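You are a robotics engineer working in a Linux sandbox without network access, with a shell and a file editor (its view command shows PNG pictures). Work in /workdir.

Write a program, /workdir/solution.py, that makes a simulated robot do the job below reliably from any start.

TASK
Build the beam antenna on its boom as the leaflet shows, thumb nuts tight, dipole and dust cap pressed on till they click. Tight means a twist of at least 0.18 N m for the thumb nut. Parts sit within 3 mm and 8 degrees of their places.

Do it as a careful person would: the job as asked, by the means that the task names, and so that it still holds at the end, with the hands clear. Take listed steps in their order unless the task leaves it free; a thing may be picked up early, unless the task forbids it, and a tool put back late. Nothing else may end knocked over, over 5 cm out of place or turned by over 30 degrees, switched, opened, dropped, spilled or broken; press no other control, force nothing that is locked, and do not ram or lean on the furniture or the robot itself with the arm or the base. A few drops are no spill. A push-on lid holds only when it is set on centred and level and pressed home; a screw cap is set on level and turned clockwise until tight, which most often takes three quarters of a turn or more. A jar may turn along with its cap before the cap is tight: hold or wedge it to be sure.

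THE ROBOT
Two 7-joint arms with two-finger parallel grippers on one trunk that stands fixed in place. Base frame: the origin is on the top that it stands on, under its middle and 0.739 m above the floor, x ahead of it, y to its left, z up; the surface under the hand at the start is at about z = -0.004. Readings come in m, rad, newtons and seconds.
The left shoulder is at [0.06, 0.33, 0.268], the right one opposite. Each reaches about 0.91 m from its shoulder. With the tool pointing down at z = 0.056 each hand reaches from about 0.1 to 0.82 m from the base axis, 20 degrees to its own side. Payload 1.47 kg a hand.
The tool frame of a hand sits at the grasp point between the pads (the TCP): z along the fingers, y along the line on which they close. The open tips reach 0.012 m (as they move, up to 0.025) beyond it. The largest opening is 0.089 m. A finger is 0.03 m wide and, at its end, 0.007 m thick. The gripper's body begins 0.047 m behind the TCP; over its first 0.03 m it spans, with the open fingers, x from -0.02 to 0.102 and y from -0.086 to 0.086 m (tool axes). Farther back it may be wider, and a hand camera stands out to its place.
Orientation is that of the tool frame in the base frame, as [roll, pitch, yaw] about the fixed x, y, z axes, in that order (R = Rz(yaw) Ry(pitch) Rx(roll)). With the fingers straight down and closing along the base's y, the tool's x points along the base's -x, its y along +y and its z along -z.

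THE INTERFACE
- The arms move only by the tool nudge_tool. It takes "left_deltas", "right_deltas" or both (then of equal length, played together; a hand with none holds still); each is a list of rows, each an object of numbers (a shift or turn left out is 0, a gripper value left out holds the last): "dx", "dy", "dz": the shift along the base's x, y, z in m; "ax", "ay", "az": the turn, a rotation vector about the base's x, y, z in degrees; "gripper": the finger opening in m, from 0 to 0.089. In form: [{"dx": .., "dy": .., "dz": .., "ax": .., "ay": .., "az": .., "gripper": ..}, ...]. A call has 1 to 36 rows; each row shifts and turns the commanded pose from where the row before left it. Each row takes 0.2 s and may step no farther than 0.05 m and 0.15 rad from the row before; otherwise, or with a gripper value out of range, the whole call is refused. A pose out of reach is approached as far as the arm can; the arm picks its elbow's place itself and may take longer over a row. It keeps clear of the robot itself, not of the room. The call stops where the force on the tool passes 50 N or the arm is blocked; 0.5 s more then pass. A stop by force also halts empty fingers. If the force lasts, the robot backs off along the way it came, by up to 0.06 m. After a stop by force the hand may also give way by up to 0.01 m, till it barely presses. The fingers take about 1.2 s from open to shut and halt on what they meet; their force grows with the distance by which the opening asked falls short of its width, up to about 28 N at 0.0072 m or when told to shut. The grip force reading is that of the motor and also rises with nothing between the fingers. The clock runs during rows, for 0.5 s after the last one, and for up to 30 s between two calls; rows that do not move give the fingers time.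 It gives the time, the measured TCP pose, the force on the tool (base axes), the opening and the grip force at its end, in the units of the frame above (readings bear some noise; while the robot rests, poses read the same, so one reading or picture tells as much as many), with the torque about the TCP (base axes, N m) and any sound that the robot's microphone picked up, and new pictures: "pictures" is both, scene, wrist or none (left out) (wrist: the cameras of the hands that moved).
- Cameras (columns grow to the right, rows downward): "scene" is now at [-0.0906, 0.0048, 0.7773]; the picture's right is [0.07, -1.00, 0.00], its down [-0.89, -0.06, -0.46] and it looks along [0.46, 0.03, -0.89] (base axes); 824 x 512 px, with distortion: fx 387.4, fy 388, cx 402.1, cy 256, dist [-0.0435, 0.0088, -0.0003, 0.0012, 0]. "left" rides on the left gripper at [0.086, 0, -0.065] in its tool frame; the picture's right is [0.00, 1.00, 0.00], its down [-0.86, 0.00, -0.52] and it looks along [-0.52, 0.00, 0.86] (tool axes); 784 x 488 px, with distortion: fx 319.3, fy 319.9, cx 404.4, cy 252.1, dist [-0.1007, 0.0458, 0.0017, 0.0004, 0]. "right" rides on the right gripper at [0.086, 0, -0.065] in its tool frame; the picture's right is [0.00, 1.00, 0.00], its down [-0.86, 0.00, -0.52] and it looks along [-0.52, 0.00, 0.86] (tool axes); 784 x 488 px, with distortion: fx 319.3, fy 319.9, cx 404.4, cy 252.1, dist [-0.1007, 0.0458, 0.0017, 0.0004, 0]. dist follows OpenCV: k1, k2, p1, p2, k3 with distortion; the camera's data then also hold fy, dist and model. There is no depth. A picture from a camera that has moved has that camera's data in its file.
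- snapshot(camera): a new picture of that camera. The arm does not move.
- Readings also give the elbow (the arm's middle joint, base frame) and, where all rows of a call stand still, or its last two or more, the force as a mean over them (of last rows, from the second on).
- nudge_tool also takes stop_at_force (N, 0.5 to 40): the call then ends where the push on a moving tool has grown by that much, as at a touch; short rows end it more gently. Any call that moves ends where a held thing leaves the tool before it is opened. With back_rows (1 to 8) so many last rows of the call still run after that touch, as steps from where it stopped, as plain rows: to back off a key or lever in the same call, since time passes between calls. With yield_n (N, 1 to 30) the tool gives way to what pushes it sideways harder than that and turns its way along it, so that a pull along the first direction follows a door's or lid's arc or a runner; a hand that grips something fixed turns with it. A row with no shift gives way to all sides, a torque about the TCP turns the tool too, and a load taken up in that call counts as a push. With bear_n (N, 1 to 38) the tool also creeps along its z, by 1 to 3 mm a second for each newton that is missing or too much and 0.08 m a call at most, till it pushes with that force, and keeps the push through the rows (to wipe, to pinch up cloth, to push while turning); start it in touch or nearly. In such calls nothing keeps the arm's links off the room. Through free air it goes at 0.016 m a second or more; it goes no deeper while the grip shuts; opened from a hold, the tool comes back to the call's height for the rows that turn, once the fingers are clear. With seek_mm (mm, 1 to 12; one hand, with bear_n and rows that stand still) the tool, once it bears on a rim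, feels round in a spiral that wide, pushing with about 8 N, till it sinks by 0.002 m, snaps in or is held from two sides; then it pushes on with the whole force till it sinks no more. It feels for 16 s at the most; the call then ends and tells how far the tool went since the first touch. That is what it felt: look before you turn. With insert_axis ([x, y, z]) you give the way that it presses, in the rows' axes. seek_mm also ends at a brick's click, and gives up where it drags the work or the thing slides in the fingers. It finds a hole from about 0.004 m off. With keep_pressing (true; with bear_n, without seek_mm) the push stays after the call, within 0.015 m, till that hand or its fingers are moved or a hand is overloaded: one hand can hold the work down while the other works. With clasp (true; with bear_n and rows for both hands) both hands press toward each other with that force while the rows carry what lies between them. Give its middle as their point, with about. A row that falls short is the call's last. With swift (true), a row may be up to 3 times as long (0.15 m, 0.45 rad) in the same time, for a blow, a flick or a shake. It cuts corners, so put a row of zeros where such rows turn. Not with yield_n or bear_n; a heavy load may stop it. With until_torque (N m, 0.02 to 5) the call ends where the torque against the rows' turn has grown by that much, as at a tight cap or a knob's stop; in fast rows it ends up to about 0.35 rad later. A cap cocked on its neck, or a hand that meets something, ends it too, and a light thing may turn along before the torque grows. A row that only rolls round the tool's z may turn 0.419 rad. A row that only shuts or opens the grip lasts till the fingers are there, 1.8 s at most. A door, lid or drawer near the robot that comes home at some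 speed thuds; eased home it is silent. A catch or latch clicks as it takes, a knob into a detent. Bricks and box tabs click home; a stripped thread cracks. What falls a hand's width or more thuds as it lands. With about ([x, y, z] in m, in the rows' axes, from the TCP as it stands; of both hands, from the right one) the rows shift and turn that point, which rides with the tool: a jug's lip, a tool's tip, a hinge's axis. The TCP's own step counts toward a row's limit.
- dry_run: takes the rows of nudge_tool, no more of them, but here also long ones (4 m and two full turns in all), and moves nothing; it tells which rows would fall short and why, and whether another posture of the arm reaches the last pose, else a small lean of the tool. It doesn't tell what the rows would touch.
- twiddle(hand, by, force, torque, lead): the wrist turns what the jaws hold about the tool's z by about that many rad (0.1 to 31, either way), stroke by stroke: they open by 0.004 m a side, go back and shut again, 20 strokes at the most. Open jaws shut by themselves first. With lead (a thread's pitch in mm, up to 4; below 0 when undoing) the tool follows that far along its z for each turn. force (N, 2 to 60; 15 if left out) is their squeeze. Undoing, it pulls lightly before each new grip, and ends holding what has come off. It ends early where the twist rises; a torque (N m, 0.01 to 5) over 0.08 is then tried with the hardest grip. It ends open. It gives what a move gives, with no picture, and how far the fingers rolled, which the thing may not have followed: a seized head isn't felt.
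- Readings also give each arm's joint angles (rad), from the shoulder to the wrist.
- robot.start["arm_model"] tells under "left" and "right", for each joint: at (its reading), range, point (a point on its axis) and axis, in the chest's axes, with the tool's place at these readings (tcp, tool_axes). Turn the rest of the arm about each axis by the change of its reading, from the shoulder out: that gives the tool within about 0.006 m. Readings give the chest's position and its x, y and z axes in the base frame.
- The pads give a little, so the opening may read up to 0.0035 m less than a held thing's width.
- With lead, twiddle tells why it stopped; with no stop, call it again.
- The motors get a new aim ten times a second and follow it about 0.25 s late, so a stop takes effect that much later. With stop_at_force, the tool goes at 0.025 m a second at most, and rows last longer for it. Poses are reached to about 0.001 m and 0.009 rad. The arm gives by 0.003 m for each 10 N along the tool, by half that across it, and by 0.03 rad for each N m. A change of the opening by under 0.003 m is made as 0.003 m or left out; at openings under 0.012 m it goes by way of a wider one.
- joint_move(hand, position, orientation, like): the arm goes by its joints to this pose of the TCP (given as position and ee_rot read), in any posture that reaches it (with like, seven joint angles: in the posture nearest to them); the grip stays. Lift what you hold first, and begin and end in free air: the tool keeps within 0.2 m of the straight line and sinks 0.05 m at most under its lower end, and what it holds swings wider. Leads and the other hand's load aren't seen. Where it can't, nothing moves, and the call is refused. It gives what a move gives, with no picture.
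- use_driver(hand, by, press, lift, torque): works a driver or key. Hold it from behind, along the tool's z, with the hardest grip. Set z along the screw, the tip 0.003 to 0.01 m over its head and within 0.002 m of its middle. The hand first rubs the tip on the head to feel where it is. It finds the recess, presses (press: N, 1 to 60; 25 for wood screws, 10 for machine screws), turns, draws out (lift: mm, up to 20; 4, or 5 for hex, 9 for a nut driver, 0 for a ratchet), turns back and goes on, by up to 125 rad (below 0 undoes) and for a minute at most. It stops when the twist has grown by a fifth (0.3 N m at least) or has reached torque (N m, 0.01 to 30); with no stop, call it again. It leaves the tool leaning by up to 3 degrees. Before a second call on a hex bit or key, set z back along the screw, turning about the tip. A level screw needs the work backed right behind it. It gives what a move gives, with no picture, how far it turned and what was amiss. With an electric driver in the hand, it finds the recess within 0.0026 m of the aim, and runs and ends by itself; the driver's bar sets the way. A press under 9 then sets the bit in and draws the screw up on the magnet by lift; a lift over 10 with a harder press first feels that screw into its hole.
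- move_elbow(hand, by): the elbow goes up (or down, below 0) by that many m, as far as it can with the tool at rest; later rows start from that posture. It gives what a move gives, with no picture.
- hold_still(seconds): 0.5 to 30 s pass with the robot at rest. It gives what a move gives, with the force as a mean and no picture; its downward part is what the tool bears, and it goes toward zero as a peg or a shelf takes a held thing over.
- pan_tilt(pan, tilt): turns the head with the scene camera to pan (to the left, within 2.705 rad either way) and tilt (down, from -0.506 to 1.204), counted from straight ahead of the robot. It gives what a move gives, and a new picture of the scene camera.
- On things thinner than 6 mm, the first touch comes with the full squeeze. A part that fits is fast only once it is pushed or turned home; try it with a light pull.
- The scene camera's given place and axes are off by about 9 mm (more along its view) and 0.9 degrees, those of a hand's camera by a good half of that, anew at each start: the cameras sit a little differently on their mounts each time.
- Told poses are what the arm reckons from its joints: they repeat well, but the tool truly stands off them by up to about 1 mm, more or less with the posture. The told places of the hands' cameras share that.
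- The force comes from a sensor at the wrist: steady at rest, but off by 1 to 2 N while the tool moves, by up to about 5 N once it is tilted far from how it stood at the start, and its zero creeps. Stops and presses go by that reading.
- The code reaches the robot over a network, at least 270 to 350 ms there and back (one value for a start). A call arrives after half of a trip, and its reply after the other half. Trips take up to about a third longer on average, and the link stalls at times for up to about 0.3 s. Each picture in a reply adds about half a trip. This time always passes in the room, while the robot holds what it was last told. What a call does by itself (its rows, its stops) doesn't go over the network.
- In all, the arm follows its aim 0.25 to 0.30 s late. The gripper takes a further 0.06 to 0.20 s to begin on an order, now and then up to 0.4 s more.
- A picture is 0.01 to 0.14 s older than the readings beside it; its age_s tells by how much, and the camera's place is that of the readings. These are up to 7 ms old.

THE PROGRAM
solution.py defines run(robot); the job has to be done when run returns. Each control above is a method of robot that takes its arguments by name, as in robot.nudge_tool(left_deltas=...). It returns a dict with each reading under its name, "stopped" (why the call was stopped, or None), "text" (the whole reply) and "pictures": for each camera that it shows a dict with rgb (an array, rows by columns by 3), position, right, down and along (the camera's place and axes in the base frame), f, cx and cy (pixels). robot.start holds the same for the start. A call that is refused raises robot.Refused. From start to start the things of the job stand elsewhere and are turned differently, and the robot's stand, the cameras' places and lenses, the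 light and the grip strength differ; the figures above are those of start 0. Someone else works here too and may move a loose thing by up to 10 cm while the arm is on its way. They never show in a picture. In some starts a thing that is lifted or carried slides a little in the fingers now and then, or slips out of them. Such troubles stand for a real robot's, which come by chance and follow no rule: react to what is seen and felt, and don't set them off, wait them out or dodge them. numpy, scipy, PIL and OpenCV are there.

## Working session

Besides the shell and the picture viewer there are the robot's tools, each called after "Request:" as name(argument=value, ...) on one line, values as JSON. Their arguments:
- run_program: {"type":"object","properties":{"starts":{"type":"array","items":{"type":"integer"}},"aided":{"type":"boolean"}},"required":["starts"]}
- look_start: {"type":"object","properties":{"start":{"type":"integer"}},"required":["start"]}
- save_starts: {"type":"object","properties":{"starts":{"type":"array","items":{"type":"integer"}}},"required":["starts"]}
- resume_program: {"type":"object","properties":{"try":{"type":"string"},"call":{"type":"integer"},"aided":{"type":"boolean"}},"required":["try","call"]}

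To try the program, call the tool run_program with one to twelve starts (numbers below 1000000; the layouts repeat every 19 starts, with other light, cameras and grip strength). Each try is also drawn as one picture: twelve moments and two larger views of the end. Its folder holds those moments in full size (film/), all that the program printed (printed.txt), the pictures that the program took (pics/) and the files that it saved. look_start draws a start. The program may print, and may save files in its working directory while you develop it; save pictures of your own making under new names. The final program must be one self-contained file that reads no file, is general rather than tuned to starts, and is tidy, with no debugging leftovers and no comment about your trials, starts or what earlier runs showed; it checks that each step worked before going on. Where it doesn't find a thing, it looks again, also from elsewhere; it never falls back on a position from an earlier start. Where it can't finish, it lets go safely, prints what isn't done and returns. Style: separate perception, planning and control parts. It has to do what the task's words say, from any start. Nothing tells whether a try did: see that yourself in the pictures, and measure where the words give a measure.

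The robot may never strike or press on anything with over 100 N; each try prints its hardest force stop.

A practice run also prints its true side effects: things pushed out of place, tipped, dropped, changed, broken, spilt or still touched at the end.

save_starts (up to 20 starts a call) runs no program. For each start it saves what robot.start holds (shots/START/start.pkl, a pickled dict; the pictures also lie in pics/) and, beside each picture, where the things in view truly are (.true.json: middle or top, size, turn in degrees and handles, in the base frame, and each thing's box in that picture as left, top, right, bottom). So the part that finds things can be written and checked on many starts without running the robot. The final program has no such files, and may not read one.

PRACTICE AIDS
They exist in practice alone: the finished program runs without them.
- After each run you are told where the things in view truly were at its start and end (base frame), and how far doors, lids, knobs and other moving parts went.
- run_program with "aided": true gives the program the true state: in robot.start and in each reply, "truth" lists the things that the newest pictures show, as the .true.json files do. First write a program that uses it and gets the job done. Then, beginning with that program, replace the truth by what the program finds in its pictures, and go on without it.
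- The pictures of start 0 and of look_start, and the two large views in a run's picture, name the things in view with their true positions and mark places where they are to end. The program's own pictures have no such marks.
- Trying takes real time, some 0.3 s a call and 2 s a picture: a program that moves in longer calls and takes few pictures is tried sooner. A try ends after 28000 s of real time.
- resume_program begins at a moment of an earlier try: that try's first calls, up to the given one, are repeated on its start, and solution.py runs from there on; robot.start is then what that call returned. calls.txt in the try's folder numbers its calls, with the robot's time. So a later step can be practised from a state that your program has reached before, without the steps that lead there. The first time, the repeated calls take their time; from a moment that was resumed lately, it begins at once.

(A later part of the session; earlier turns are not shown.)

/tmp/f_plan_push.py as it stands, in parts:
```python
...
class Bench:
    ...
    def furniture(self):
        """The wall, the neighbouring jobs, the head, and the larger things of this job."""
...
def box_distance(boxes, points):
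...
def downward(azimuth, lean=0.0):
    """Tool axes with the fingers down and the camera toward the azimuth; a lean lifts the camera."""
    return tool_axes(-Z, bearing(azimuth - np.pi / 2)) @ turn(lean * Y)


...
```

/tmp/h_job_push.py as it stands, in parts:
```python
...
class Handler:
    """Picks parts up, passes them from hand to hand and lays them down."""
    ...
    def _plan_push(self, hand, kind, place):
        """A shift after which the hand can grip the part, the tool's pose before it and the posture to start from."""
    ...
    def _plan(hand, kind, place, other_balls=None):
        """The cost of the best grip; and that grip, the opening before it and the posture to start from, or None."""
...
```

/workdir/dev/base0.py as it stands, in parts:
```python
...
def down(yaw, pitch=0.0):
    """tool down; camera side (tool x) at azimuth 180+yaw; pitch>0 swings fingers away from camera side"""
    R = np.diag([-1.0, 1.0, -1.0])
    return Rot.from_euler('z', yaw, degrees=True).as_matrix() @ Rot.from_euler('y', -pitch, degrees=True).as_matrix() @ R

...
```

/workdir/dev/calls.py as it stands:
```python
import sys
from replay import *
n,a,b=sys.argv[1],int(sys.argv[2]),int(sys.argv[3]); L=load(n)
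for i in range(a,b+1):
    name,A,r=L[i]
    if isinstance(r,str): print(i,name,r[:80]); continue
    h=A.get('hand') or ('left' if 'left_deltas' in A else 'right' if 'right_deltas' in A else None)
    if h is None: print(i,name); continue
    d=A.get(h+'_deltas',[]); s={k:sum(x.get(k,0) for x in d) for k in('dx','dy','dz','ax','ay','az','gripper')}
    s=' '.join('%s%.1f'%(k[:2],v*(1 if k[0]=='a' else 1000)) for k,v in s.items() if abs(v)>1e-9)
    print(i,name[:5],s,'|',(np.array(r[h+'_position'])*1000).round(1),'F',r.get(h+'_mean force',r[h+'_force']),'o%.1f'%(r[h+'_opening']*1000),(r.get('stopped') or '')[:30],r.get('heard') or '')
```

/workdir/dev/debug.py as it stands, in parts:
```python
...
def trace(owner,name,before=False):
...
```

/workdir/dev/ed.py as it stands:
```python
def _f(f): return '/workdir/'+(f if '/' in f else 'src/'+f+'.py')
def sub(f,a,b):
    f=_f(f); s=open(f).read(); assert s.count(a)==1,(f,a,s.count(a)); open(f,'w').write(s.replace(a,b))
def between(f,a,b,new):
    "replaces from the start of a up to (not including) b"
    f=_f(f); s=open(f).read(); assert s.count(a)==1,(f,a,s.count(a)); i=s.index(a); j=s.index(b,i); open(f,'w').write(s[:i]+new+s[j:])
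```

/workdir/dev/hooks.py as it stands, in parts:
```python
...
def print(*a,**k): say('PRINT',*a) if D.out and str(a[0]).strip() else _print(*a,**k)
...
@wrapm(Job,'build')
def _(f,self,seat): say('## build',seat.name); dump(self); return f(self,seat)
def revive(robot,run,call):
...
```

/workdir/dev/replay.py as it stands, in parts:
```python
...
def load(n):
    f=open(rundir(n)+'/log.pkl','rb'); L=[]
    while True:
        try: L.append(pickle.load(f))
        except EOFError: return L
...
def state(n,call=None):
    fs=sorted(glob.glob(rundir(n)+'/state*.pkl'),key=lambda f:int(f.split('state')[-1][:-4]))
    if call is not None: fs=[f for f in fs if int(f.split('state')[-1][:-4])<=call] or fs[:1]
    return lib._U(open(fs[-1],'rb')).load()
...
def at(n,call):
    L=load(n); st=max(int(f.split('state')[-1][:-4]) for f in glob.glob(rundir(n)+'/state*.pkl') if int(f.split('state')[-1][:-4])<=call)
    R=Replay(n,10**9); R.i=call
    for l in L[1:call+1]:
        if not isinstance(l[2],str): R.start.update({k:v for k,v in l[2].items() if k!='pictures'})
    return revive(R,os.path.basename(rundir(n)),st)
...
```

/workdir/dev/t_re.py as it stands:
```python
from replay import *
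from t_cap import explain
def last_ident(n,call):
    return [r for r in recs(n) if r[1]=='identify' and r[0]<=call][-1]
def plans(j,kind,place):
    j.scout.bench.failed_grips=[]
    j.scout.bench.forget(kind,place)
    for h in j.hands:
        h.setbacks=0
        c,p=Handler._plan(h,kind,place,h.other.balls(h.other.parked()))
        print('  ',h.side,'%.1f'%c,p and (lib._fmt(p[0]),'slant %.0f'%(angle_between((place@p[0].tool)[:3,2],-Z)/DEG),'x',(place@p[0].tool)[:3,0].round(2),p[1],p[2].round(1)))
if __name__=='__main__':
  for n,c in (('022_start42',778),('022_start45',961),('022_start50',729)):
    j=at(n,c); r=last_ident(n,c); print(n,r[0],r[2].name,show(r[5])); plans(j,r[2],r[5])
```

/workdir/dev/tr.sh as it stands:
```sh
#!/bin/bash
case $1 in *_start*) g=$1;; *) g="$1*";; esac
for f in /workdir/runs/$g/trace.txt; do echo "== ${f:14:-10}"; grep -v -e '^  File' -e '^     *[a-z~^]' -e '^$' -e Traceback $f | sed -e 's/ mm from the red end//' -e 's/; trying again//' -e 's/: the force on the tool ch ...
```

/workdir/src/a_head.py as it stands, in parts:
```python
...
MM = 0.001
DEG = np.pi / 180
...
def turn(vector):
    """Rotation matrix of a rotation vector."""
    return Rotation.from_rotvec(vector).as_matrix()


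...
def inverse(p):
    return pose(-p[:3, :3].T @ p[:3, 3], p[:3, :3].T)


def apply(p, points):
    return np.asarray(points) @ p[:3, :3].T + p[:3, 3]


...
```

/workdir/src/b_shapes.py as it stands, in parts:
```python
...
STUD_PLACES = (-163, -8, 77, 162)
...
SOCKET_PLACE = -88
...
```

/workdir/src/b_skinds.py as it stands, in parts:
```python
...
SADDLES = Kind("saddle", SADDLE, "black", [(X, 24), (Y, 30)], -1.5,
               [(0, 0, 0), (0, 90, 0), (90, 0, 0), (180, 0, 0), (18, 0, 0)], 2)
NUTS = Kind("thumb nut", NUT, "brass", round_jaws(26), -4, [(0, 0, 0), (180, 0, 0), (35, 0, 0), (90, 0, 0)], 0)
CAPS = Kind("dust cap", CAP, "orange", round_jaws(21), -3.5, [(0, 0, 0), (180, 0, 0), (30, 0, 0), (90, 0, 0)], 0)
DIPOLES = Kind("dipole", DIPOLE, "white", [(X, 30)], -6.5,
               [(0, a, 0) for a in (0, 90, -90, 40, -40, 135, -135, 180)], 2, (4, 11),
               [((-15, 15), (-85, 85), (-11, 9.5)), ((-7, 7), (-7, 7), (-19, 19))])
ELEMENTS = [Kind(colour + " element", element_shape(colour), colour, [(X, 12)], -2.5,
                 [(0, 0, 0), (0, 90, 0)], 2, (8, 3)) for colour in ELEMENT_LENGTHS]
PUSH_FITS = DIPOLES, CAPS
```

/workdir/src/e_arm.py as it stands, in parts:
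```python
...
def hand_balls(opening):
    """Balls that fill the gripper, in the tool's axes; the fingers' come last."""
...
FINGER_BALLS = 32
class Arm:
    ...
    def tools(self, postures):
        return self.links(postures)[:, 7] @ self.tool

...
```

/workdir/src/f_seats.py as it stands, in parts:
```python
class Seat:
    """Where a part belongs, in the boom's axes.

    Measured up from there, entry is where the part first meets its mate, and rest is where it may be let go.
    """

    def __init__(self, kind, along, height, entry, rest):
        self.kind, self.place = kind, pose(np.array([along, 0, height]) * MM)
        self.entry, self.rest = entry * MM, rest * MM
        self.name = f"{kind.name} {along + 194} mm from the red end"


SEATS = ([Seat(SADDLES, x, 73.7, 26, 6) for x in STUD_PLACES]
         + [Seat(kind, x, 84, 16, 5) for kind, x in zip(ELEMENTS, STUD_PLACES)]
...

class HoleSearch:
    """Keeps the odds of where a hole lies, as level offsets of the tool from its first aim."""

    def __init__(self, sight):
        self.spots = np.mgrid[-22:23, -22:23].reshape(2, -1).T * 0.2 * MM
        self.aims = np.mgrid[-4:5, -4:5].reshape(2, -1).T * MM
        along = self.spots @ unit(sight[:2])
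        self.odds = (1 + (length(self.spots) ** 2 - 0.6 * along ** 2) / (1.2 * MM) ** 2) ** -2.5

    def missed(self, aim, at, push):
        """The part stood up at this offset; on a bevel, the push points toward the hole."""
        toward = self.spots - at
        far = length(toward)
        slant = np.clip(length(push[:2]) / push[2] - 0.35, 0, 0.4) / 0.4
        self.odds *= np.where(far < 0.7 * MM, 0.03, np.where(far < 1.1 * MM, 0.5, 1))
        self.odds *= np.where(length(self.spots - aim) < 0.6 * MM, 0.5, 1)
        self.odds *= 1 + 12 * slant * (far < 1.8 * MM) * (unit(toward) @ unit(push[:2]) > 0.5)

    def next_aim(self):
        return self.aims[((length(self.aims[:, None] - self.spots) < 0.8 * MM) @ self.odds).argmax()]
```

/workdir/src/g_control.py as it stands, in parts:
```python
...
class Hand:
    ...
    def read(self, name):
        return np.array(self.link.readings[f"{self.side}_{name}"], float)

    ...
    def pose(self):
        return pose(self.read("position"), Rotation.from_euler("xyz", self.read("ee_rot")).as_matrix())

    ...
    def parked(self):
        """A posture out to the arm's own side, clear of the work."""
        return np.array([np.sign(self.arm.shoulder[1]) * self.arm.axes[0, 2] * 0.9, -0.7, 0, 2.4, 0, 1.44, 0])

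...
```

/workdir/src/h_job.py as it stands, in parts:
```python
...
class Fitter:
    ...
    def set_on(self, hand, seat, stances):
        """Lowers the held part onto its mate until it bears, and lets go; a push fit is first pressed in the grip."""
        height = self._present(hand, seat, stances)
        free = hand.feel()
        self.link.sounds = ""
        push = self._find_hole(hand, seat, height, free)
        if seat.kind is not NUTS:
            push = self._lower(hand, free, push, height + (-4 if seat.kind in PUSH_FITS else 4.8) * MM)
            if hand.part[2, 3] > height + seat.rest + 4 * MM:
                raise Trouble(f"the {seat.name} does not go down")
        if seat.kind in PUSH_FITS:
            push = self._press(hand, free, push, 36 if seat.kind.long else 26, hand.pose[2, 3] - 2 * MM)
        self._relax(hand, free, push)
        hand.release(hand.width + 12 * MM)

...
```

```bash
cd /workdir/dev && W=220 ./tr.sh 025 | grep -v identify
```

```text
== 025_start0
 16 25 calibrate [-4.2 0.7 -2.4 | 0.3 -0.1 0.1] [313.6 19.6 -4.2 | 0.0 0.0 -81.8] 0.89
 44 72 calibrate [-2.9 -8.0 1.2 | 0.7 0.2 -0.1] [313.5 19.6 -4.1 | 0.0 0.0 -82.0] 0.86
 80 134 DRAG dust cap lean 0 roll 0 dir in tool [0.6 0.8 0. ] sunk 6 [-1.6 1. 5.6] [-0.6 1.7 5.3] [-0.3 2. 5.5] [-0.8 1.9 5.8] err [ 0.4 -1.2 0.5] yaw -11.0 tilt 0
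106 184 DRAG thumb nut lean 40 roll -20 dir in tool [-0.1 -0.9 -0.4] sunk 6 [-0.6 -0.6 3.8] [-1.7 0.4 4. ] [-0.3 -0.2 -0.1] [-0.2 -0. -0.2] err [42.5 3. 0.1] yaw 118.0 tilt 0
140 250 DRAG saddle lean 0 roll 20 dir in tool [-0.7 -0.7 0.3] sunk 8 [0.6 0.1 3.2] [1.3 0.4 3.5] [1.8 0.4 4. ] [2. 0.7 4. ] err [-13.7 -5. -0.1] yaw 151.0 tilt 0
166 298 DRAG dust cap lean 40 roll 20 dir in tool [0.5 0.9 0.1] sunk 6 [-1.1 1.3 5.7] [0.1 1.9 5.5] [-0. 1.9 6.1] [0.5 1.9 5.3] err [ 0.3 -0.9 1. ] yaw -11.0 tilt 0
191 345 DRAG thumb nut lean 0 roll -20 dir in tool [-0.5 -0.8 -0.3] sunk 7 [-0.2 -0.7 3.9] [ 0.7 -2. 4.1] [ 1.8 -1.7 5.6] [ 0. -0.1 -0. ] err [ 4.3 25.7 0.4] yaw 119.0 tilt 0
213 385 > {} z44.0 F [0.1, 0.2, 0.8] stops so far: 1, the hardest at 80 N | stopped in row 3 (left hand): the force on the tool passed its limit at 80 N (the readings are from after the stop)
220 398 DRAG saddle lean 20 roll 0 dir in tool [ 0.8 -0.5 0.3] sunk 7 [ 0. 5.3 10.8] [-0.1 0.1 -0.1] [-0. 0.2 -0.1] [-0.2 0.2 0.1] err [-30.5 -44.8 -0.6] yaw 140.0 tilt 0
246 446 DRAG dust cap lean 20 roll 0 dir in tool [ 0.9 -0.2 0.3] sunk 5 [-0.4 0.5 3.7] [-2.1 -0.8 5.9] [-2.1 -0.4 6.1] [-1.9 -0.9 5.9] err [0.7 0.3 1. ] yaw -11.0 tilt 0
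271 493 DRAG thumb nut lean 0 roll -20 dir in tool [ 0.4 -0.8 -0.3] sunk 7 [-1.2 -1.3 7.6] [-0.1 -0.1 -0.2] [-0.1 -0.1 -0.2] [ 0. 0. -0.1] err [46.2 34.7 -0.1] yaw 101.0 tilt 0
271 493 END cpu 22
== 025_start8
 16 26 calibrate [0.7 5.1 -1.7 | 0.2 0.2 -0.4] [340.3 78.6 -3.3 | 0.0 0.0 -87.4] 0.85
 45 71 calibrate [-0.1 1.0 -1.3 | 0.2 -0.8 -0.2] [340.0 79.1 -3.5 | -0.0 -0.0 -87.5] 0.89
 83 139 DRAG dust cap lean 20 roll 20 dir in tool [ 0.5 0.9 -0.1] sunk 6 [-0.5 -0.1 3.7] [ 0.4 -0.9 4.5] [ 0.8 -1.3 4.4] [ 0.4 -1. 4.6] err [-0.8 0.1 0.7] yaw -126.0 tilt 0
108 191 DRAG thumb nut lean 40 roll 20 dir in tool [-0.6 -0.8 -0.2] sunk 6 [-0.9 0.2 3.7] [1.6 0.5 4.1] [0. 0.5 0.1] [-0.1 -0.1 0.1] err [-24.9 -6.6 3.8] yaw -94.0 tilt 51
134 241 DRAG saddle lean 0 roll 20 dir in tool [ 0.2 0.9 -0.3] sunk 6 [-0.4 1.6 5.7] [0.5 1.5 5.1] [0.7 1.4 5.3] [0.6 1.5 5.5] err [ 0.3 -0.6 -1.3] yaw 159.0 tilt 0
164 299 DRAG dust cap lean 0 roll -20 dir in tool [ 0.5 -0.8 -0.3] sunk 7 [-1.3 -1.4 6. ] [-1.8 1. 5. ] [-1.5 1.2 5.7] [-1.6 1.1 4.8] err [-0.2 -1.1 0.7] yaw -126.0 tilt 0
191 348 DRAG thumb nut lean 0 roll 20 dir in tool [ 0.5 0.8 -0.3] sunk 8 [-1.6 -1. 5.7] [0.1 0.2 3.3] [ 0.1 0.1 -0.3] [-0. -0.1 -0.3] err [ 7.4 50.6 0.1] yaw -136.0 tilt 0
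222 404 DRAG saddle lean 40 roll -20 dir in tool [-0.5 -0.6 -0.6] sunk 11 [-0.6 -1.8 5.9] [ 0.5 -0.5 2.7] [ 0.6 -1.1 3.2] [ 0. -0.7 3.1] err [-1.2 0.4 -1. ] yaw 159.0 tilt 0
246 453 DRAG dust cap lean 0 roll -20 dir in tool [-0.9 0.4 0.1] sunk 7 [-0.6 -1.9 6.4] [1.6 0.5 4.2] [1.6 0.1 4.6] [1.6 1.1 4.5] err [1.1 0.6 1.1] yaw -126.0 tilt 0
272 500 DRAG thumb nut lean 0 roll -20 dir in tool [0.5 0.8 0.3] sunk 8 [-1.5 -0.2 4.9] [0. 0.9 3.6] [ 0.4 -0. 3.6] [ 0.2 -0.1 3.9] err [-0.2 0. 0.1] yaw 56.0 tilt 0
272 500 END cpu 22
```

```bash
cd /workdir/dev && python calls.py 025_start0 205 218; grep -h "hardest at" ../runs/*/trace.txt | cut -c1-200 | sed 's/stops so far//' | awk '{print}' | tail -30; grep -c "hardest at" ../runs/*/trace.txt | grep -v ':0'
```

```text
205 nudge dy-1.0 ax-0.5 | [172.9  48.8  49. ] F [0.04, 0.09, 0.93] o0.0  
206 nudge  | [173.   48.8  49.1] F [0.03, 0.11, 0.95] o0.0  
207 nudge dz-1.0 | [172.7  48.7  47.9] F [-0.12, 0.16, 0.9] o0.0  
208 nudge dz-1.0 | [172.8  48.8  46.8] F [-0.11, 0.26, 0.77] o0.0  
209 nudge dz-1.0 | [172.9  48.8  45.6] F [-0.12, 0.37, 0.85] o0.0  
210 nudge dz-1.0 | [172.9  48.7  44.8] F [0.1, 0.31, 1.03] o0.0  
211 nudge dz-1.0 | [172.8  48.5  43.8] F [0.08, 0.27, 1.02] o0.0  
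212 nudge dz-1.0 | [172.7  48.7  42.7] F [-0.11, 0.22, 1.02] o0.0  
213 nudge dz-1.0 | [174.5  48.   44. ] F [0.06, 5.44, 11.74] o0.0 stopped in row 3 (left hand):  
214 nudge dx-9.0 dy-16.0 | [165.6  31.9  44.5] F [-0.03, 0.21, 0.85] o0.0  
215 nudge dx-9.0 dy-16.0 | [156.5  15.5  44.1] F [-0.02, 0.35, 0.89] o0.0  
216 nudge dx-9.0 dy-16.0 | [147.8  -0.1  44.1] F [-0.17, 0.36, 1.0] o0.0  
217 nudge dz50.0 | [148.1  -0.1  94.1] F [-0.2, 0.2, 1.0] o0.0  
218 nudge gr89.0 | [148.2  -0.3  93.9] F [-0.25, 0.21, 1.02] o88.9  
641 1339    > twiddle {'by': 31, 'force': 15, 'torque': 0.26, 'lead': 1.0} z116.6 F [1.6, -0.3, -0.5] : 1, the hardest at 50 N | fingers rolled: 15.533 | strokes: 6
648 1382    > twiddle {'by': 31, 'force': 15, 'torque': 0.26, 'lead': 1.0} z115.6 F [1.7, -0.1, -0.5] : 1, the hardest at 50 N | fingers rolled: 4.067 | strokes: 4 | stopped: the twist at 
692 1517    > twiddle {'by': 31, 'force': 15, 'torque': 0.26, 'lead': 1.0} z119.5 F [1.3, -0.2, -0.4] : 1, the hardest at 50 N | fingers rolled: 15.708 | strokes: 6
695 1582    > twiddle {'by': 31, 'force': 15, 'torque': 0.26, 'lead': 1.0} z117.1 F [1.9, -0.3, -0.5] : 1, the hardest at 50 N | fingers rolled: 15.708 | strokes: 6
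701 1633    > twiddle {'by': 31, 'force': 15, 'torque': 0.26, 'lead': 1.0} z115.9 F [1.7, -0.3, -0.4] : 1, the hardest at 50 N | fingers rolled: 6.318 | strokes: 5 | stopped: the twist at 
749 1771    > twiddle {'by': 31, 'force': 15, 'torque': 0.26, 'lead': 1.0} z119.6 F [1.6, 0.0, -0.8] : 1, the hardest at 50 N | fingers rolled: 16.755 | strokes: 6
754 1838    > twiddle {'by': 31, 'force': 15, 'torque': 0.26, 'lead': 1.0} z117.3 F [1.6, -0.2, -0.8] : 1, the hardest at 50 N | fingers rolled: 15.708 | strokes: 6
758 1877    > twiddle {'by': 31, 'force': 15, 'torque': 0.26, 'lead': 1.0} z115.4 F [1.3, -0.2, -1.1] : 1, the hardest at 50 N | fingers rolled: 5.411 | strokes: 4 | stopped: the twist at 
783 1934    > nudge_tool {'stop_at_force': 4} z47.8 F [2.2, 0.2, 0.7] : 1, the hardest at 50 N | stopped in row 10 (right hand): the force on the tool changed by as much as was asked; the 
816 2006    > nudge_tool {'stop_at_force': 4} z47.6 F [1.5, 0.2, 0.4] : 1, the hardest at 50 N | stopped in row 10 (right hand): the force on the tool changed by as much as was asked; the 
849 2085    > nudge_tool {'stop_at_force': 4} z48.2 F [1.8, 1.1, -0.3] : 1, the hardest at 50 N | stopped in row 10 (right hand): the force on the tool changed by as much as was asked; the
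881 2159    > nudge_tool {'stop_at_force': 4} z47.0 F [1.6, 1.0, -0.1] : 1, the hardest at 50 N | stopped in row 10 (right hand): the force on the tool changed by as much as was asked; the
914 2237    > nudge_tool {'stop_at_force': 4} z48.1 F [1.7, 0.5, -0.6] : 1, the hardest at 50 N | stopped in row 10 (right hand): the force on the tool changed by as much as was asked; the
337  579    > joint_move {} z196.7 F [-1.5, 0.3, 3.2] : 1, the hardest at 110 N | stopped (left hand): the force on the tool passed its limit at 110 N (the readings are from after the stop
416  648    > nudge_tool {} z109.5 F [-0.5, 0.0, -0.2] : 1, the hardest at 50 N | stopped in row 1 (left hand): the force on the tool passed its limit at 50 N (the readings are from after 
473  798    > twiddle {'by': 31, 'force': 15, 'torque': 0.26, 'lead': 1.0} z118.5 F [-0.4, 0.1, 0.2] : 1, the hardest at 50 N | fingers rolled: 19.024 | strokes: 7
477  863    > twiddle {'by': 31, 'force': 15, 'torque': 0.26, 'lead': 1.0} z117.3 F [-0.4, 0.0, 0.0] : 1, the hardest at 50 N | fingers rolled: 15.533 | strokes: 6
481  901    > twiddle {'by': 31, 'force': 15, 'torque': 0.26, 'lead': 1.0} z115.6 F [-0.5, -0.1, 0.5] : 1, the hardest at 50 N | fingers rolled: 3.176 | strokes: 4 | stopped: the twist at 
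530 1043    > twiddle {'by': 31, 'force': 15, 'torque': 0.26, 'lead': 1.0} z119.9 F [-0.1, 0.2, 0.0] : 1, the hardest at 50 N | fingers rolled: 19.897 | strokes: 7
535 1112    > twiddle {'by': 31, 'force': 15, 'torque': 0.26, 'lead': 1.0} z117.4 F [-0.2, 0.5, -0.2] : 1, the hardest at 50 N | fingers rolled: 15.708 | strokes: 6
538 1139    > twiddle {'by': 31, 'force': 15, 'torque': 0.26, 'lead': 1.0} z117.3 F [0.0, 0.5, -0.1] : 1, the hardest at 50 N | fingers rolled: 2.304 | strokes: 3 | stopped: the twist at t
589 1280    > twiddle {'by': 31, 'force': 15, 'torque': 0.26, 'lead': 1.0} z119.2 F [-0.1, 0.5, 0.3] : 1, the hardest at 50 N | fingers rolled: 19.373 | strokes: 7
593 1345    > twiddle {'by': 31, 'force': 15, 'torque': 0.26, 'lead': 1.0} z117.4 F [0.0, 0.1, 0.2] : 1, the hardest at 50 N | fingers rolled: 15.533 | strokes: 6
598 1376    > twiddle {'by': 31, 'force': 15, 'torque': 0.26, 'lead': 1.0} z116.6 F [0.1, 0.2, 0.1] : 1, the hardest at 50 N | fingers rolled: 2.304 | strokes: 3 | stopped: the twist at th
653 1522    > twiddle {'by': 31, 'force': 15, 'torque': 0.26, 'lead': 1.0} z117.8 F [0.0, 0.3, 0.2] : 1, the hardest at 50 N | fingers rolled: 18.675 | strokes: 7
658 1588    > twiddle {'by': 31, 'force': 15, 'torque': 0.26, 'lead': 1.0} z115.7 F [0.2, 0.5, 0.4] : 1, the hardest at 50 N | fingers rolled: 15.708 | strokes: 6
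663 1636    > twiddle {'by': 31, 'force': 15, 'torque': 0.26, 'lead': 1.0} z115.5 F [0.1, 0.3, 0.6] : 1, the hardest at 50 N | fingers rolled: 3.421 | strokes: 5 | stopped: the twist at th
719 1725    > nudge_tool {} z110.4 F [-4.8, 4.0, 32.9] heard: snap | : 1, the hardest at 50 N
790 1838    > nudge_tool {} z132.6 F [-7.4, 2.1, 18.6] heard: snap | : 1, the hardest at 50 N
213  385    > nudge_tool {} z44.0 F [0.1, 0.2, 0.8] : 1, the hardest at 80 N | stopped in row 3 (left hand): the force on the tool passed its limit at 80 N (the readings are from after the
../runs/018_start1/trace.txt:1
../runs/019_start37/trace.txt:22
../runs/020_start56/trace.txt:14
../runs/022_start42/trace.txt:20
../runs/022_start43/trace.txt:1
../runs/022_start51/trace.txt:15
../runs/025_start0/trace.txt:1
```

```bash
cd /workdir/dev && grep  "passed its limit" ../runs/*/trace.txt | cut -c1-150; python - <<'EOF'
from replay import *
L=load('025_start0'); print(L[213][2]['text'][-900:])
for n in ('018_start1','019_start37','020_start56','022_start42','022_start51'):
    L=load(n)
    for i,l in enumerate(L):
        if not isinstance(l[2],str) and 'passed its limit' in str(l[2].get('stopped')): print(n,i); os.system(f'python calls.py {n} {i-2} {i+1}')
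EOF
```

```text
../runs/018_start1/trace.txt:777 1320    > nudge_tool {} z115.5 F [-2.8, -1.7, -0.3] stops so far: 1, the hardest at 50 N | stopped in row 3 (right ha
../runs/019_start37/trace.txt:335  562    > nudge_tool {} z109.8 F [0.1, 0.0, -0.7] stops so far: 1, the hardest at 50 N | stopped in row 3 (left hand
../runs/020_start56/trace.txt:541  941    > nudge_tool {} z105.4 F [-0.6, -0.3, 0.7] stops so far: 1, the hardest at 50 N | stopped in row 2 (left han
../runs/022_start42/trace.txt:442  731    > nudge_tool {} z108.7 F [0.5, 0.3, -0.2] stops so far: 1, the hardest at 50 N | stopped in row 1 (left hand
../runs/022_start43/trace.txt:337  579    > joint_move {} z196.7 F [-1.5, 0.3, 3.2] stops so far: 1, the hardest at 110 N | stopped (left hand): the f
../runs/022_start43/trace.txt:338  580 PRINT the left arm stopped: stopped (left hand): the force on the tool passed its limit at 110 N (the readings 
../runs/022_start51/trace.txt:416  648    > nudge_tool {} z109.5 F [-0.5, 0.0, -0.2] stops so far: 1, the hardest at 50 N | stopped in row 1 (left han
../runs/025_start0/trace.txt:213  385    > nudge_tool {} z44.0 F [0.1, 0.2, 0.8] stops so far: 1, the hardest at 80 N | stopped in row 3 (left hand): 
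775 nudge dz-2.0 | [349.2 168.  120.5] F [-0.19, 0.33, 0.22] o25.2  
776 nudge dz-2.0 | [349.3 168.1 119.6] F [-0.38, 0.42, 1.1] o25.2  
777 nudge dz-2.0 | [349.4 166.5 115.5] F [-0.71, -0.3, 3.83] o25.2 stopped in row 3 (right hand): 
778 nudge gr38.0 | [350.6 167.7 117.5] F [-0.75, -0.1, 0.29] o37.6  
333 nudge dz-2.0 | [352.2  31.8 112.8] F [0.04, 0.07, -0.83] o12.1  
334 nudge dz-2.0 | [352.3  31.9 111.7] F [-0.04, 0.02, -0.76] o12.1  
335 nudge dz-2.0 | [352.3  32.1 109.8] F [-1.74, 1.62, 5.7] o12.1 stopped in row 3 (left hand):  
336 nudge dz1.0 | [352.5  32.  110.9] F [0.23, -0.07, -0.81] o12.1  
539 nudge dz-2.0 | [375.6 185.4 107.1] F [-0.27, -0.29, 0.16] o12.0  
540 nudge dz-2.0 | [375.9 185.2 105.4] F [-0.07, -0.57, 1.44] o12.0  
541 nudge dz-2.0 | [375.5 185.5 105.4] F [-0.6, -0.3, 0.7] o12.0 stopped in row 2 (left hand):  
542 nudge dz-2.0 | [376.4 185.2 105.4] F [-2.19, 0.21, 4.86] o12.0  
440 nudge dz-2.0 | [387.4 -52.3 109.7] F [0.15, 0.07, -0.42] o12.0  
441 nudge dz-2.0 | [387.6 -52.5 108.6] F [-0.22, -0.55, 1.25] o12.0  
442 nudge gr24.0 | [387.2 -52.1 108.7] F [-0.71, -0.72, 4.54] o23.9 stopped in row 1 (left hand):  
443 nudge dx0.2 dy-0.3 dz45.0 | [387.1 -52.9 154.5] F [0.0, 0.1, -0.2] o15.1  
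414 nudge dz-2.0 | [331.7 -42.3 109.1] F [-1.48, 1.28, 4.27] o12.0  
415 nudge dz1.0 | [331.7 -42.3 109.1] F [-1.14, 0.66, 2.74] o12.0  
416 nudge gr24.0 | [331.6 -42.3 109.5] F [-1.24, 0.65, 3.8] o18.4 stopped in row 1 (left hand):  
417 nudge dx0.0 dy-0.1 dz45.0 | [331.5 -42.4 154.9] F [-0.3, 0.0, -0.5] o14.1  
.02, -0.02, 0.01]
left_opening: 0.0
left_finger_force: 21.4
left_joint angles: [1.047, -0.113, -0.003, 2.805, 0.707, 0.557, -2.197]
left_elbow: [0.0699, 0.314, 0.5649]
right_position: [0.2324, -0.5475, 0.312]
right_ee_rot: [3.141, 0.0, -2.398]
right_force: [0.0, 0.4, 0.0]
right_mean force: [0.08, 0.29, 0.13]
right_wrist_torque: [-0.03, 0.02, 0.0]
right_opening: 0.0889
right_finger_force: 0.0
right_joint angles: [-0.892, -0.698, -0.005, 2.398, -0.003, 1.442, 1.501]
right_elbow: [-0.033, -0.2149, 0.526]
left joints allow a turn about the tool's z of: [0.873, -5.236]
chest position: [0.0, 0.0001, 0.2679]
chest axes: [[1.0, 0.0, 0.0], [0.0, 1.0, 0.0], [0.0, 0.0, 1.0]]
head pan, tilt: [0.068, 1.091]
stops so far: 1, the hardest at 80 N
stopped in row 3 (left hand): the force on the tool passed its limit at 80 N (the readings are from after the stop); the commanded pose is now the measured one
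018_start1 777
019_start37 335
020_start56 541
022_start42 442
022_start51 416
```

```bash
cd /workdir/dev && grep -E "PRINT.*(left the tool|slipped out|does not go down)" ../runs/*/trace.txt | cut -c1-150; ls -d ../runs/01[4-9]* ../runs/02[0-2]* | wc -l; grep -h "PRINT.*has been moved" ../runs/*/trace.txt | wc -l
```

```text
../runs/017_start11/trace.txt:671 1529 PRINT the thumb nut slipped out of the fingers; trying again
../runs/017_start11/trace.txt:1359 2899 PRINT the left arm stopped: stopped (left hand): the held thing left the tool; the commanded pose is now the m
../runs/017_start12/trace.txt:989 2196 PRINT the dust cap slipped out of the fingers; trying again
../runs/019_start19/trace.txt:753 1653 PRINT the right arm stopped: stopped (right hand): the held thing left the tool; the commanded pose is now the 
../runs/019_start37/trace.txt:564 1096 PRINT the thumb nut does not go down; trying again
../runs/020_start21/trace.txt:398  711 PRINT the left arm stopped: stopped (left hand): the held thing left the tool; the commanded pose is now the me
../runs/020_start23/trace.txt: 79  134 PRINT the left arm stopped: stopped (left hand): the held thing left the tool; the commanded pose is now the me
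../runs/020_start23/trace.txt:280  491 PRINT the dust cap slipped out of the fingers; trying again
../runs/020_start23/trace.txt:466  838 PRINT the right arm stopped: stopped (right hand): the held thing left the tool; the commanded pose is now the 
../runs/020_start23/trace.txt:614 1086 PRINT the right arm stopped: stopped (right hand): the held thing left the tool; the commanded pose is now the 
../runs/020_start23/trace.txt:788 1372 PRINT the thumb nut slipped out of the fingers; trying again
../runs/020_start23/trace.txt:817 1418 PRINT the thumb nut slipped out of the fingers; trying again
../runs/020_start25/trace.txt:905 1602 PRINT the thumb nut slipped out of the fingers; trying again
../runs/020_start39/trace.txt:792 1479 PRINT the right arm stopped: stopped (right hand): the held thing left the tool; the commanded pose is now the 
../runs/020_start55/trace.txt:399  688 PRINT the left arm stopped: stopped (left hand): the held thing left the tool; the commanded pose is now the me
../runs/020_start56/trace.txt:298  526 PRINT the right arm stopped: stopped (right hand): the held thing left the tool; the commanded pose is now the 
../runs/020_start56/trace.txt:730 1299 PRINT the thumb nut slipped out of the fingers; trying again
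../runs/021_start29/trace.txt:281  497 PRINT the left arm stopped: stopped (left hand): the held thing left the tool; the commanded pose is now the me
../runs/022_start40/trace.txt:130  210 PRINT the right arm stopped: stopped (right hand): the held thing left the tool; the commanded pose is now the 
../runs/022_start40/trace.txt:203  341 PRINT the saddle slipped out of the fingers; trying again
../runs/022_start42/trace.txt:494  824 PRINT the blue element slipped out of the fingers; trying again
../runs/022_start44/trace.txt:484  814 PRINT the right arm stopped: stopped (right hand): the held thing left the tool; the commanded pose is now the 
../runs/022_start44/trace.txt:747 1711 PRINT the right arm stopped: stopped (right hand): the held thing left the tool; the commanded pose is now the 
../runs/022_start45/trace.txt:434  708 PRINT the gold element slipped out of the fingers; trying again
../runs/022_start50/trace.txt:699 1686 PRINT the right arm stopped: stopped (right hand): the held thing left the tool; the commanded pose is now the 
41
6
```

```bash
cd /workdir/dev && python - <<'EOF'
from ed import *
sub('f_seats','''    Measured up from there, entry is where the part first meets its mate, and rest is where it may be let go.
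    """

    def __init__(self, kind, along, height, entry, rest):''','''    Measured up from there, entry is where the part first meets its mate, rest is where it may be let go,
    and deepest is how far the hand follows it down.
    """

    def __init__(self, kind, along, height, entry, rest, deepest):''')
sub('f_seats','self.entry, self.rest = entry * MM, rest * MM','self.entry, self.rest, self.deepest = entry * MM, rest * MM, deepest * MM')
between('f_seats','SEATS = (','class HoleSearch','''SEATS = ([Seat(SADDLES, x, 73.7, 26, 6, 3.8) for x in STUD_PLACES]
         + [Seat(kind, x, 84, 16, 5.5, 5.4) for kind, x in zip(ELEMENTS, STUD_PLACES)]
         + [Seat(NUTS, x, 95, 8, 6, 3.5) for x in STUD_PLACES]
         + [Seat(DIPOLES, SOCKET_PLACE, 95, 9, 2, -4), Seat(CAPS, SOCKET_PLACE, 111.9, 9.6, 1, -4)])


''')
sub('h_job','height + (-4 if seat.kind in PUSH_FITS else 4.8) * MM','height + seat.deepest')
EOF
cat > t_cover.py <<'EOF'
from t_re import *
import sys
def drag_poses(kind,place,way):
    balls=hand_balls(0)[-FINGER_BALLS:]; top=apply(place,kind.shape.corners)[:,2].max(); tools=[];costs=[]
    for az,lean,roll in itertools.product(range(0,360,15),range(-45,46,15),range(-30,31,10)):
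        axes=downward(az*DEG,lean*DEG)@turn(roll*DEG*X); m=balls[:,:3]@axes.T; hgt=m[:,2]-balls[:,3]
        low=m[hgt<hgt.min()+3*MM].mean(0); low[2]=hgt.min()
        tools.append(pose(np.r_[place[:2,3],top]-low,axes)); costs.append(abs(lean)/30+abs(roll)/20)
    return tools,costs
j=at('022_start50',729); b=j.scout.bench; b.failed_grips=[]; b.loose=[]
for h in j.hands: h.setbacks=0
kind={'cap':CAPS,'nut':NUTS}[sys.argv[1]]; R=turn(float(sys.argv[2])*DEG*X)
push=lib.pushing_poses; ppl=functools.lru_cache(None)
for y in (-105,-85,-68,-45,-25,0,35,75):
    row=''
    for x in range(-210,211,21):
        onfoot=-108<x<102 and abs(y)<55
        p=b.boom@pose([x*MM,y*MM,(7+15*onfoot)*MM],R)
        if box_distance(b.furniture(),p[None,:3,3]+4*MM*Z)[0]<10*MM: row+=' '; continue
        H=j.hands[::-1] if x>0 else j.hands
        if any(Handler._plan(h,kind,p,h.other.balls(h.other.parked()))[1] for h in H): row+='.'; continue
        lib.pushing_poses=push; a=j.handler._plan_push(H[0],kind,p) is not None
        if a: row+='p'; continue
        D_=drag_poses(kind,p,None); lib.pushing_poses=lambda *a:D_
        row+='d' if j.handler._plan_push(H[0],kind,p) is not None else 'X'
    print('%5d'%y,row,flush=True)
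EOF
(timeout 550 python t_cover.py cap 180 > /tmp/c1 &  timeout 550 python t_cover.py nut 0 > /tmp/c2; wait); cat /tmp/c1 /tmp/c2
```

```text
 -105 .....................
  -85 ..ppppp..............
  -68 ..ppp           ..p..
  -45 ..ppXpXddXXppp. ppp..
  -25 .ppXXXXXd   ddX dpp..
    0 ..XXXXXXX   XXX XXX..
   35 ..pXXXXXdXXdddd dpp..
   75 ..pppXpXddddpppp.....
 -105 .....................
  -85 .....................
  -68 .....           .....
  -45 ....X...pp..... .....
  -25 ...XXXXXd   dd. d....
    0 ...XXXXXX   XXX X....
   35 ....XXXXdXXddd. d....
   75 .....................
```

```bash
cd /workdir/dev && cat > t_drops.py <<'EOF'
from replay import *
import re
for f in sorted(glob.glob('/workdir/runs/0*/trace.txt')):
    n=f.split('/')[-2]
    if int(n[:3])<int(sys.argv[1]): continue
    lines=open(f).read().split('\n'); L=None
    for k,l in enumerate(lines):
        if re.search('PRINT.*(left the tool|slipped out)',l):
            L=L or load(n); c=int(l.split()[0])
            tk=[x for x in lines[:k] if ' take ' in x][-1]; side=tk.split()[3]; c0=int(tk.split()[0])
            name=' '.join([x for x in lines[:k] if '## build' in x or 'identify' in x][-1].replace('## ','').split()[3:5])
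            g=[i for i in range(c0+2,c) if L[i][0]=='nudge_tool' and 'gripper' in (L[i][1].get(side+'_deltas') or [{}])[0]][0]
            w=L[g][2][side+'_opening']
            d=next((i for i in range(g,c+1) if not isinstance(L[i][2],str) and L[i][2].get(side+'_opening',1)<w-.003),c-1)
            B=state(n,c)[1]['boom']; r=L[d][2]
            nxt=[x for x in lines[k:] if 'identify' in x and float(x.split(']')[1].split()[0])>.48][:1]
            pos=nxt and (apply(inverse(B),np.array(nxt[0].split('[')[1].split('|')[0].split(),float)*MM)/MM).round()
            print(n,c,name,tk.split('grip')[1][:14],L[d][0],'%.0fs'%(r['time_s']-L[g][2]['time_s']),(apply(inverse(B),r[side+'_position'])/MM).round(),'->',pos,nxt and nxt[0].split('tilt')[-1])
EOF
python t_drops.py 14
```

```text
017_start11 671 thumb nut (w26 lean0 c0. nudge_tool 3s [297. 167.  67.] -> [327. 207.   3.]  180
017_start11 1359 dust cap (w21 lean0 c0. joint_move 9s [ -41. -191.   83.] -> [-115.  -70.   11.]  90
017_start12 989 dust cap (w21 lean0 c0. nudge_tool 4s [ -35. -150.   79.] -> [ -92. -161.   10.]  90
019_start19 753 thumb nut (w26 lean0 c0. joint_move 9s [183.  82. 163.] -> [202. 126.   8.]  0
020_start21 398 saddle [238.5 (w30 lean90 c4 joint_move 11s [-263.  -41.  107.] -> [97. 97. 10.]  0
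020_start23 79 dipole [322.5 (w4 lean90 c6. joint_move 8s [-203.   47.  248.] -> [-201.   29.   17.]  90
020_start23 280 dust cap (w21 lean180 c nudge_tool 3s [ 103. -149.   64.] -> [ 103. -148.    8.]  180
020_start23 466 dust cap (w21 lean165 c joint_move 8s [  75. -139.   79.] -> [ 146. -260.   11.]  90
020_start23 614 saddle [355.1 (w30 lean75 c3 joint_move 8s [458. -82.  83.] -> [540. -13.  10.]  0
020_start23 788 thumb nut (w26 lean180 c nudge_tool 3s [  64. -186.   60.] -> [  40. -199.    7.]  0
020_start23 817 thumb nut (w26 lean0 c0. nudge_tool 3s [  40. -199.   65.] -> [  37. -198.    8.]  0
020_start25 905 thumb nut (w26 lean165 c nudge_tool 4s [ 238. -127.   78.] -> [ 242. -134.    8.]  0
020_start39 792 saddle [221.4 (w24 lean0 c0. joint_move 8s [121. -44. 153.] -> [222. -17.  19.]  180
020_start55 399 red element (w12 lean0 c2. joint_move 8s [-318.  142.   85.] -> [-339.  137.    2.]  180
020_start56 298 dust cap (w21 lean180 c joint_move 8s [130. -51. 125.] -> [  68. -161.    8.]  0
020_start56 730 thumb nut (w26 lean165 c nudge_tool 3s [ 137. -140.   61.] -> [ 154. -143.    8.]  180
021_start29 281 thumb nut (w26 lean180 c joint_move 9s [-371.   39.   65.] -> [-401.   38.    7.]  0
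022_start40 130 saddle [519.4 (w30 lean0 c0. joint_move 11s [  0.  11. 156.] -> [ 43. 120.  12.]  90
022_start40 203 saddle [441.9 (w24 lean0 c0. nudge_tool 3s [114. 105.  68.] -> [121.  93.  10.]  0
022_start42 494 blue element (w12 lean0 c0. nudge_tool 3s [-330.  140.   63.] -> [-330.  141.    3.]  0
022_start44 484 thumb nut (w26 lean0 c0. joint_move 9s [ 121. -139.  177.] -> [381.  31.  15.]  0
022_start44 747 thumb nut (w26 lean90 c6 joint_move 12s [303. -37. 124.] -> [ 274. -104.    8.]  159
022_start45 434 gold element (w12 lean0 c0. nudge_tool 3s [-436.  106.   69.] -> [-435.  105.   21.]  0
022_start50 699 dust cap (w21 lean0 c0. joint_move 8s [-53.  28. 165.] -> [123. -41.   8.]  180
```

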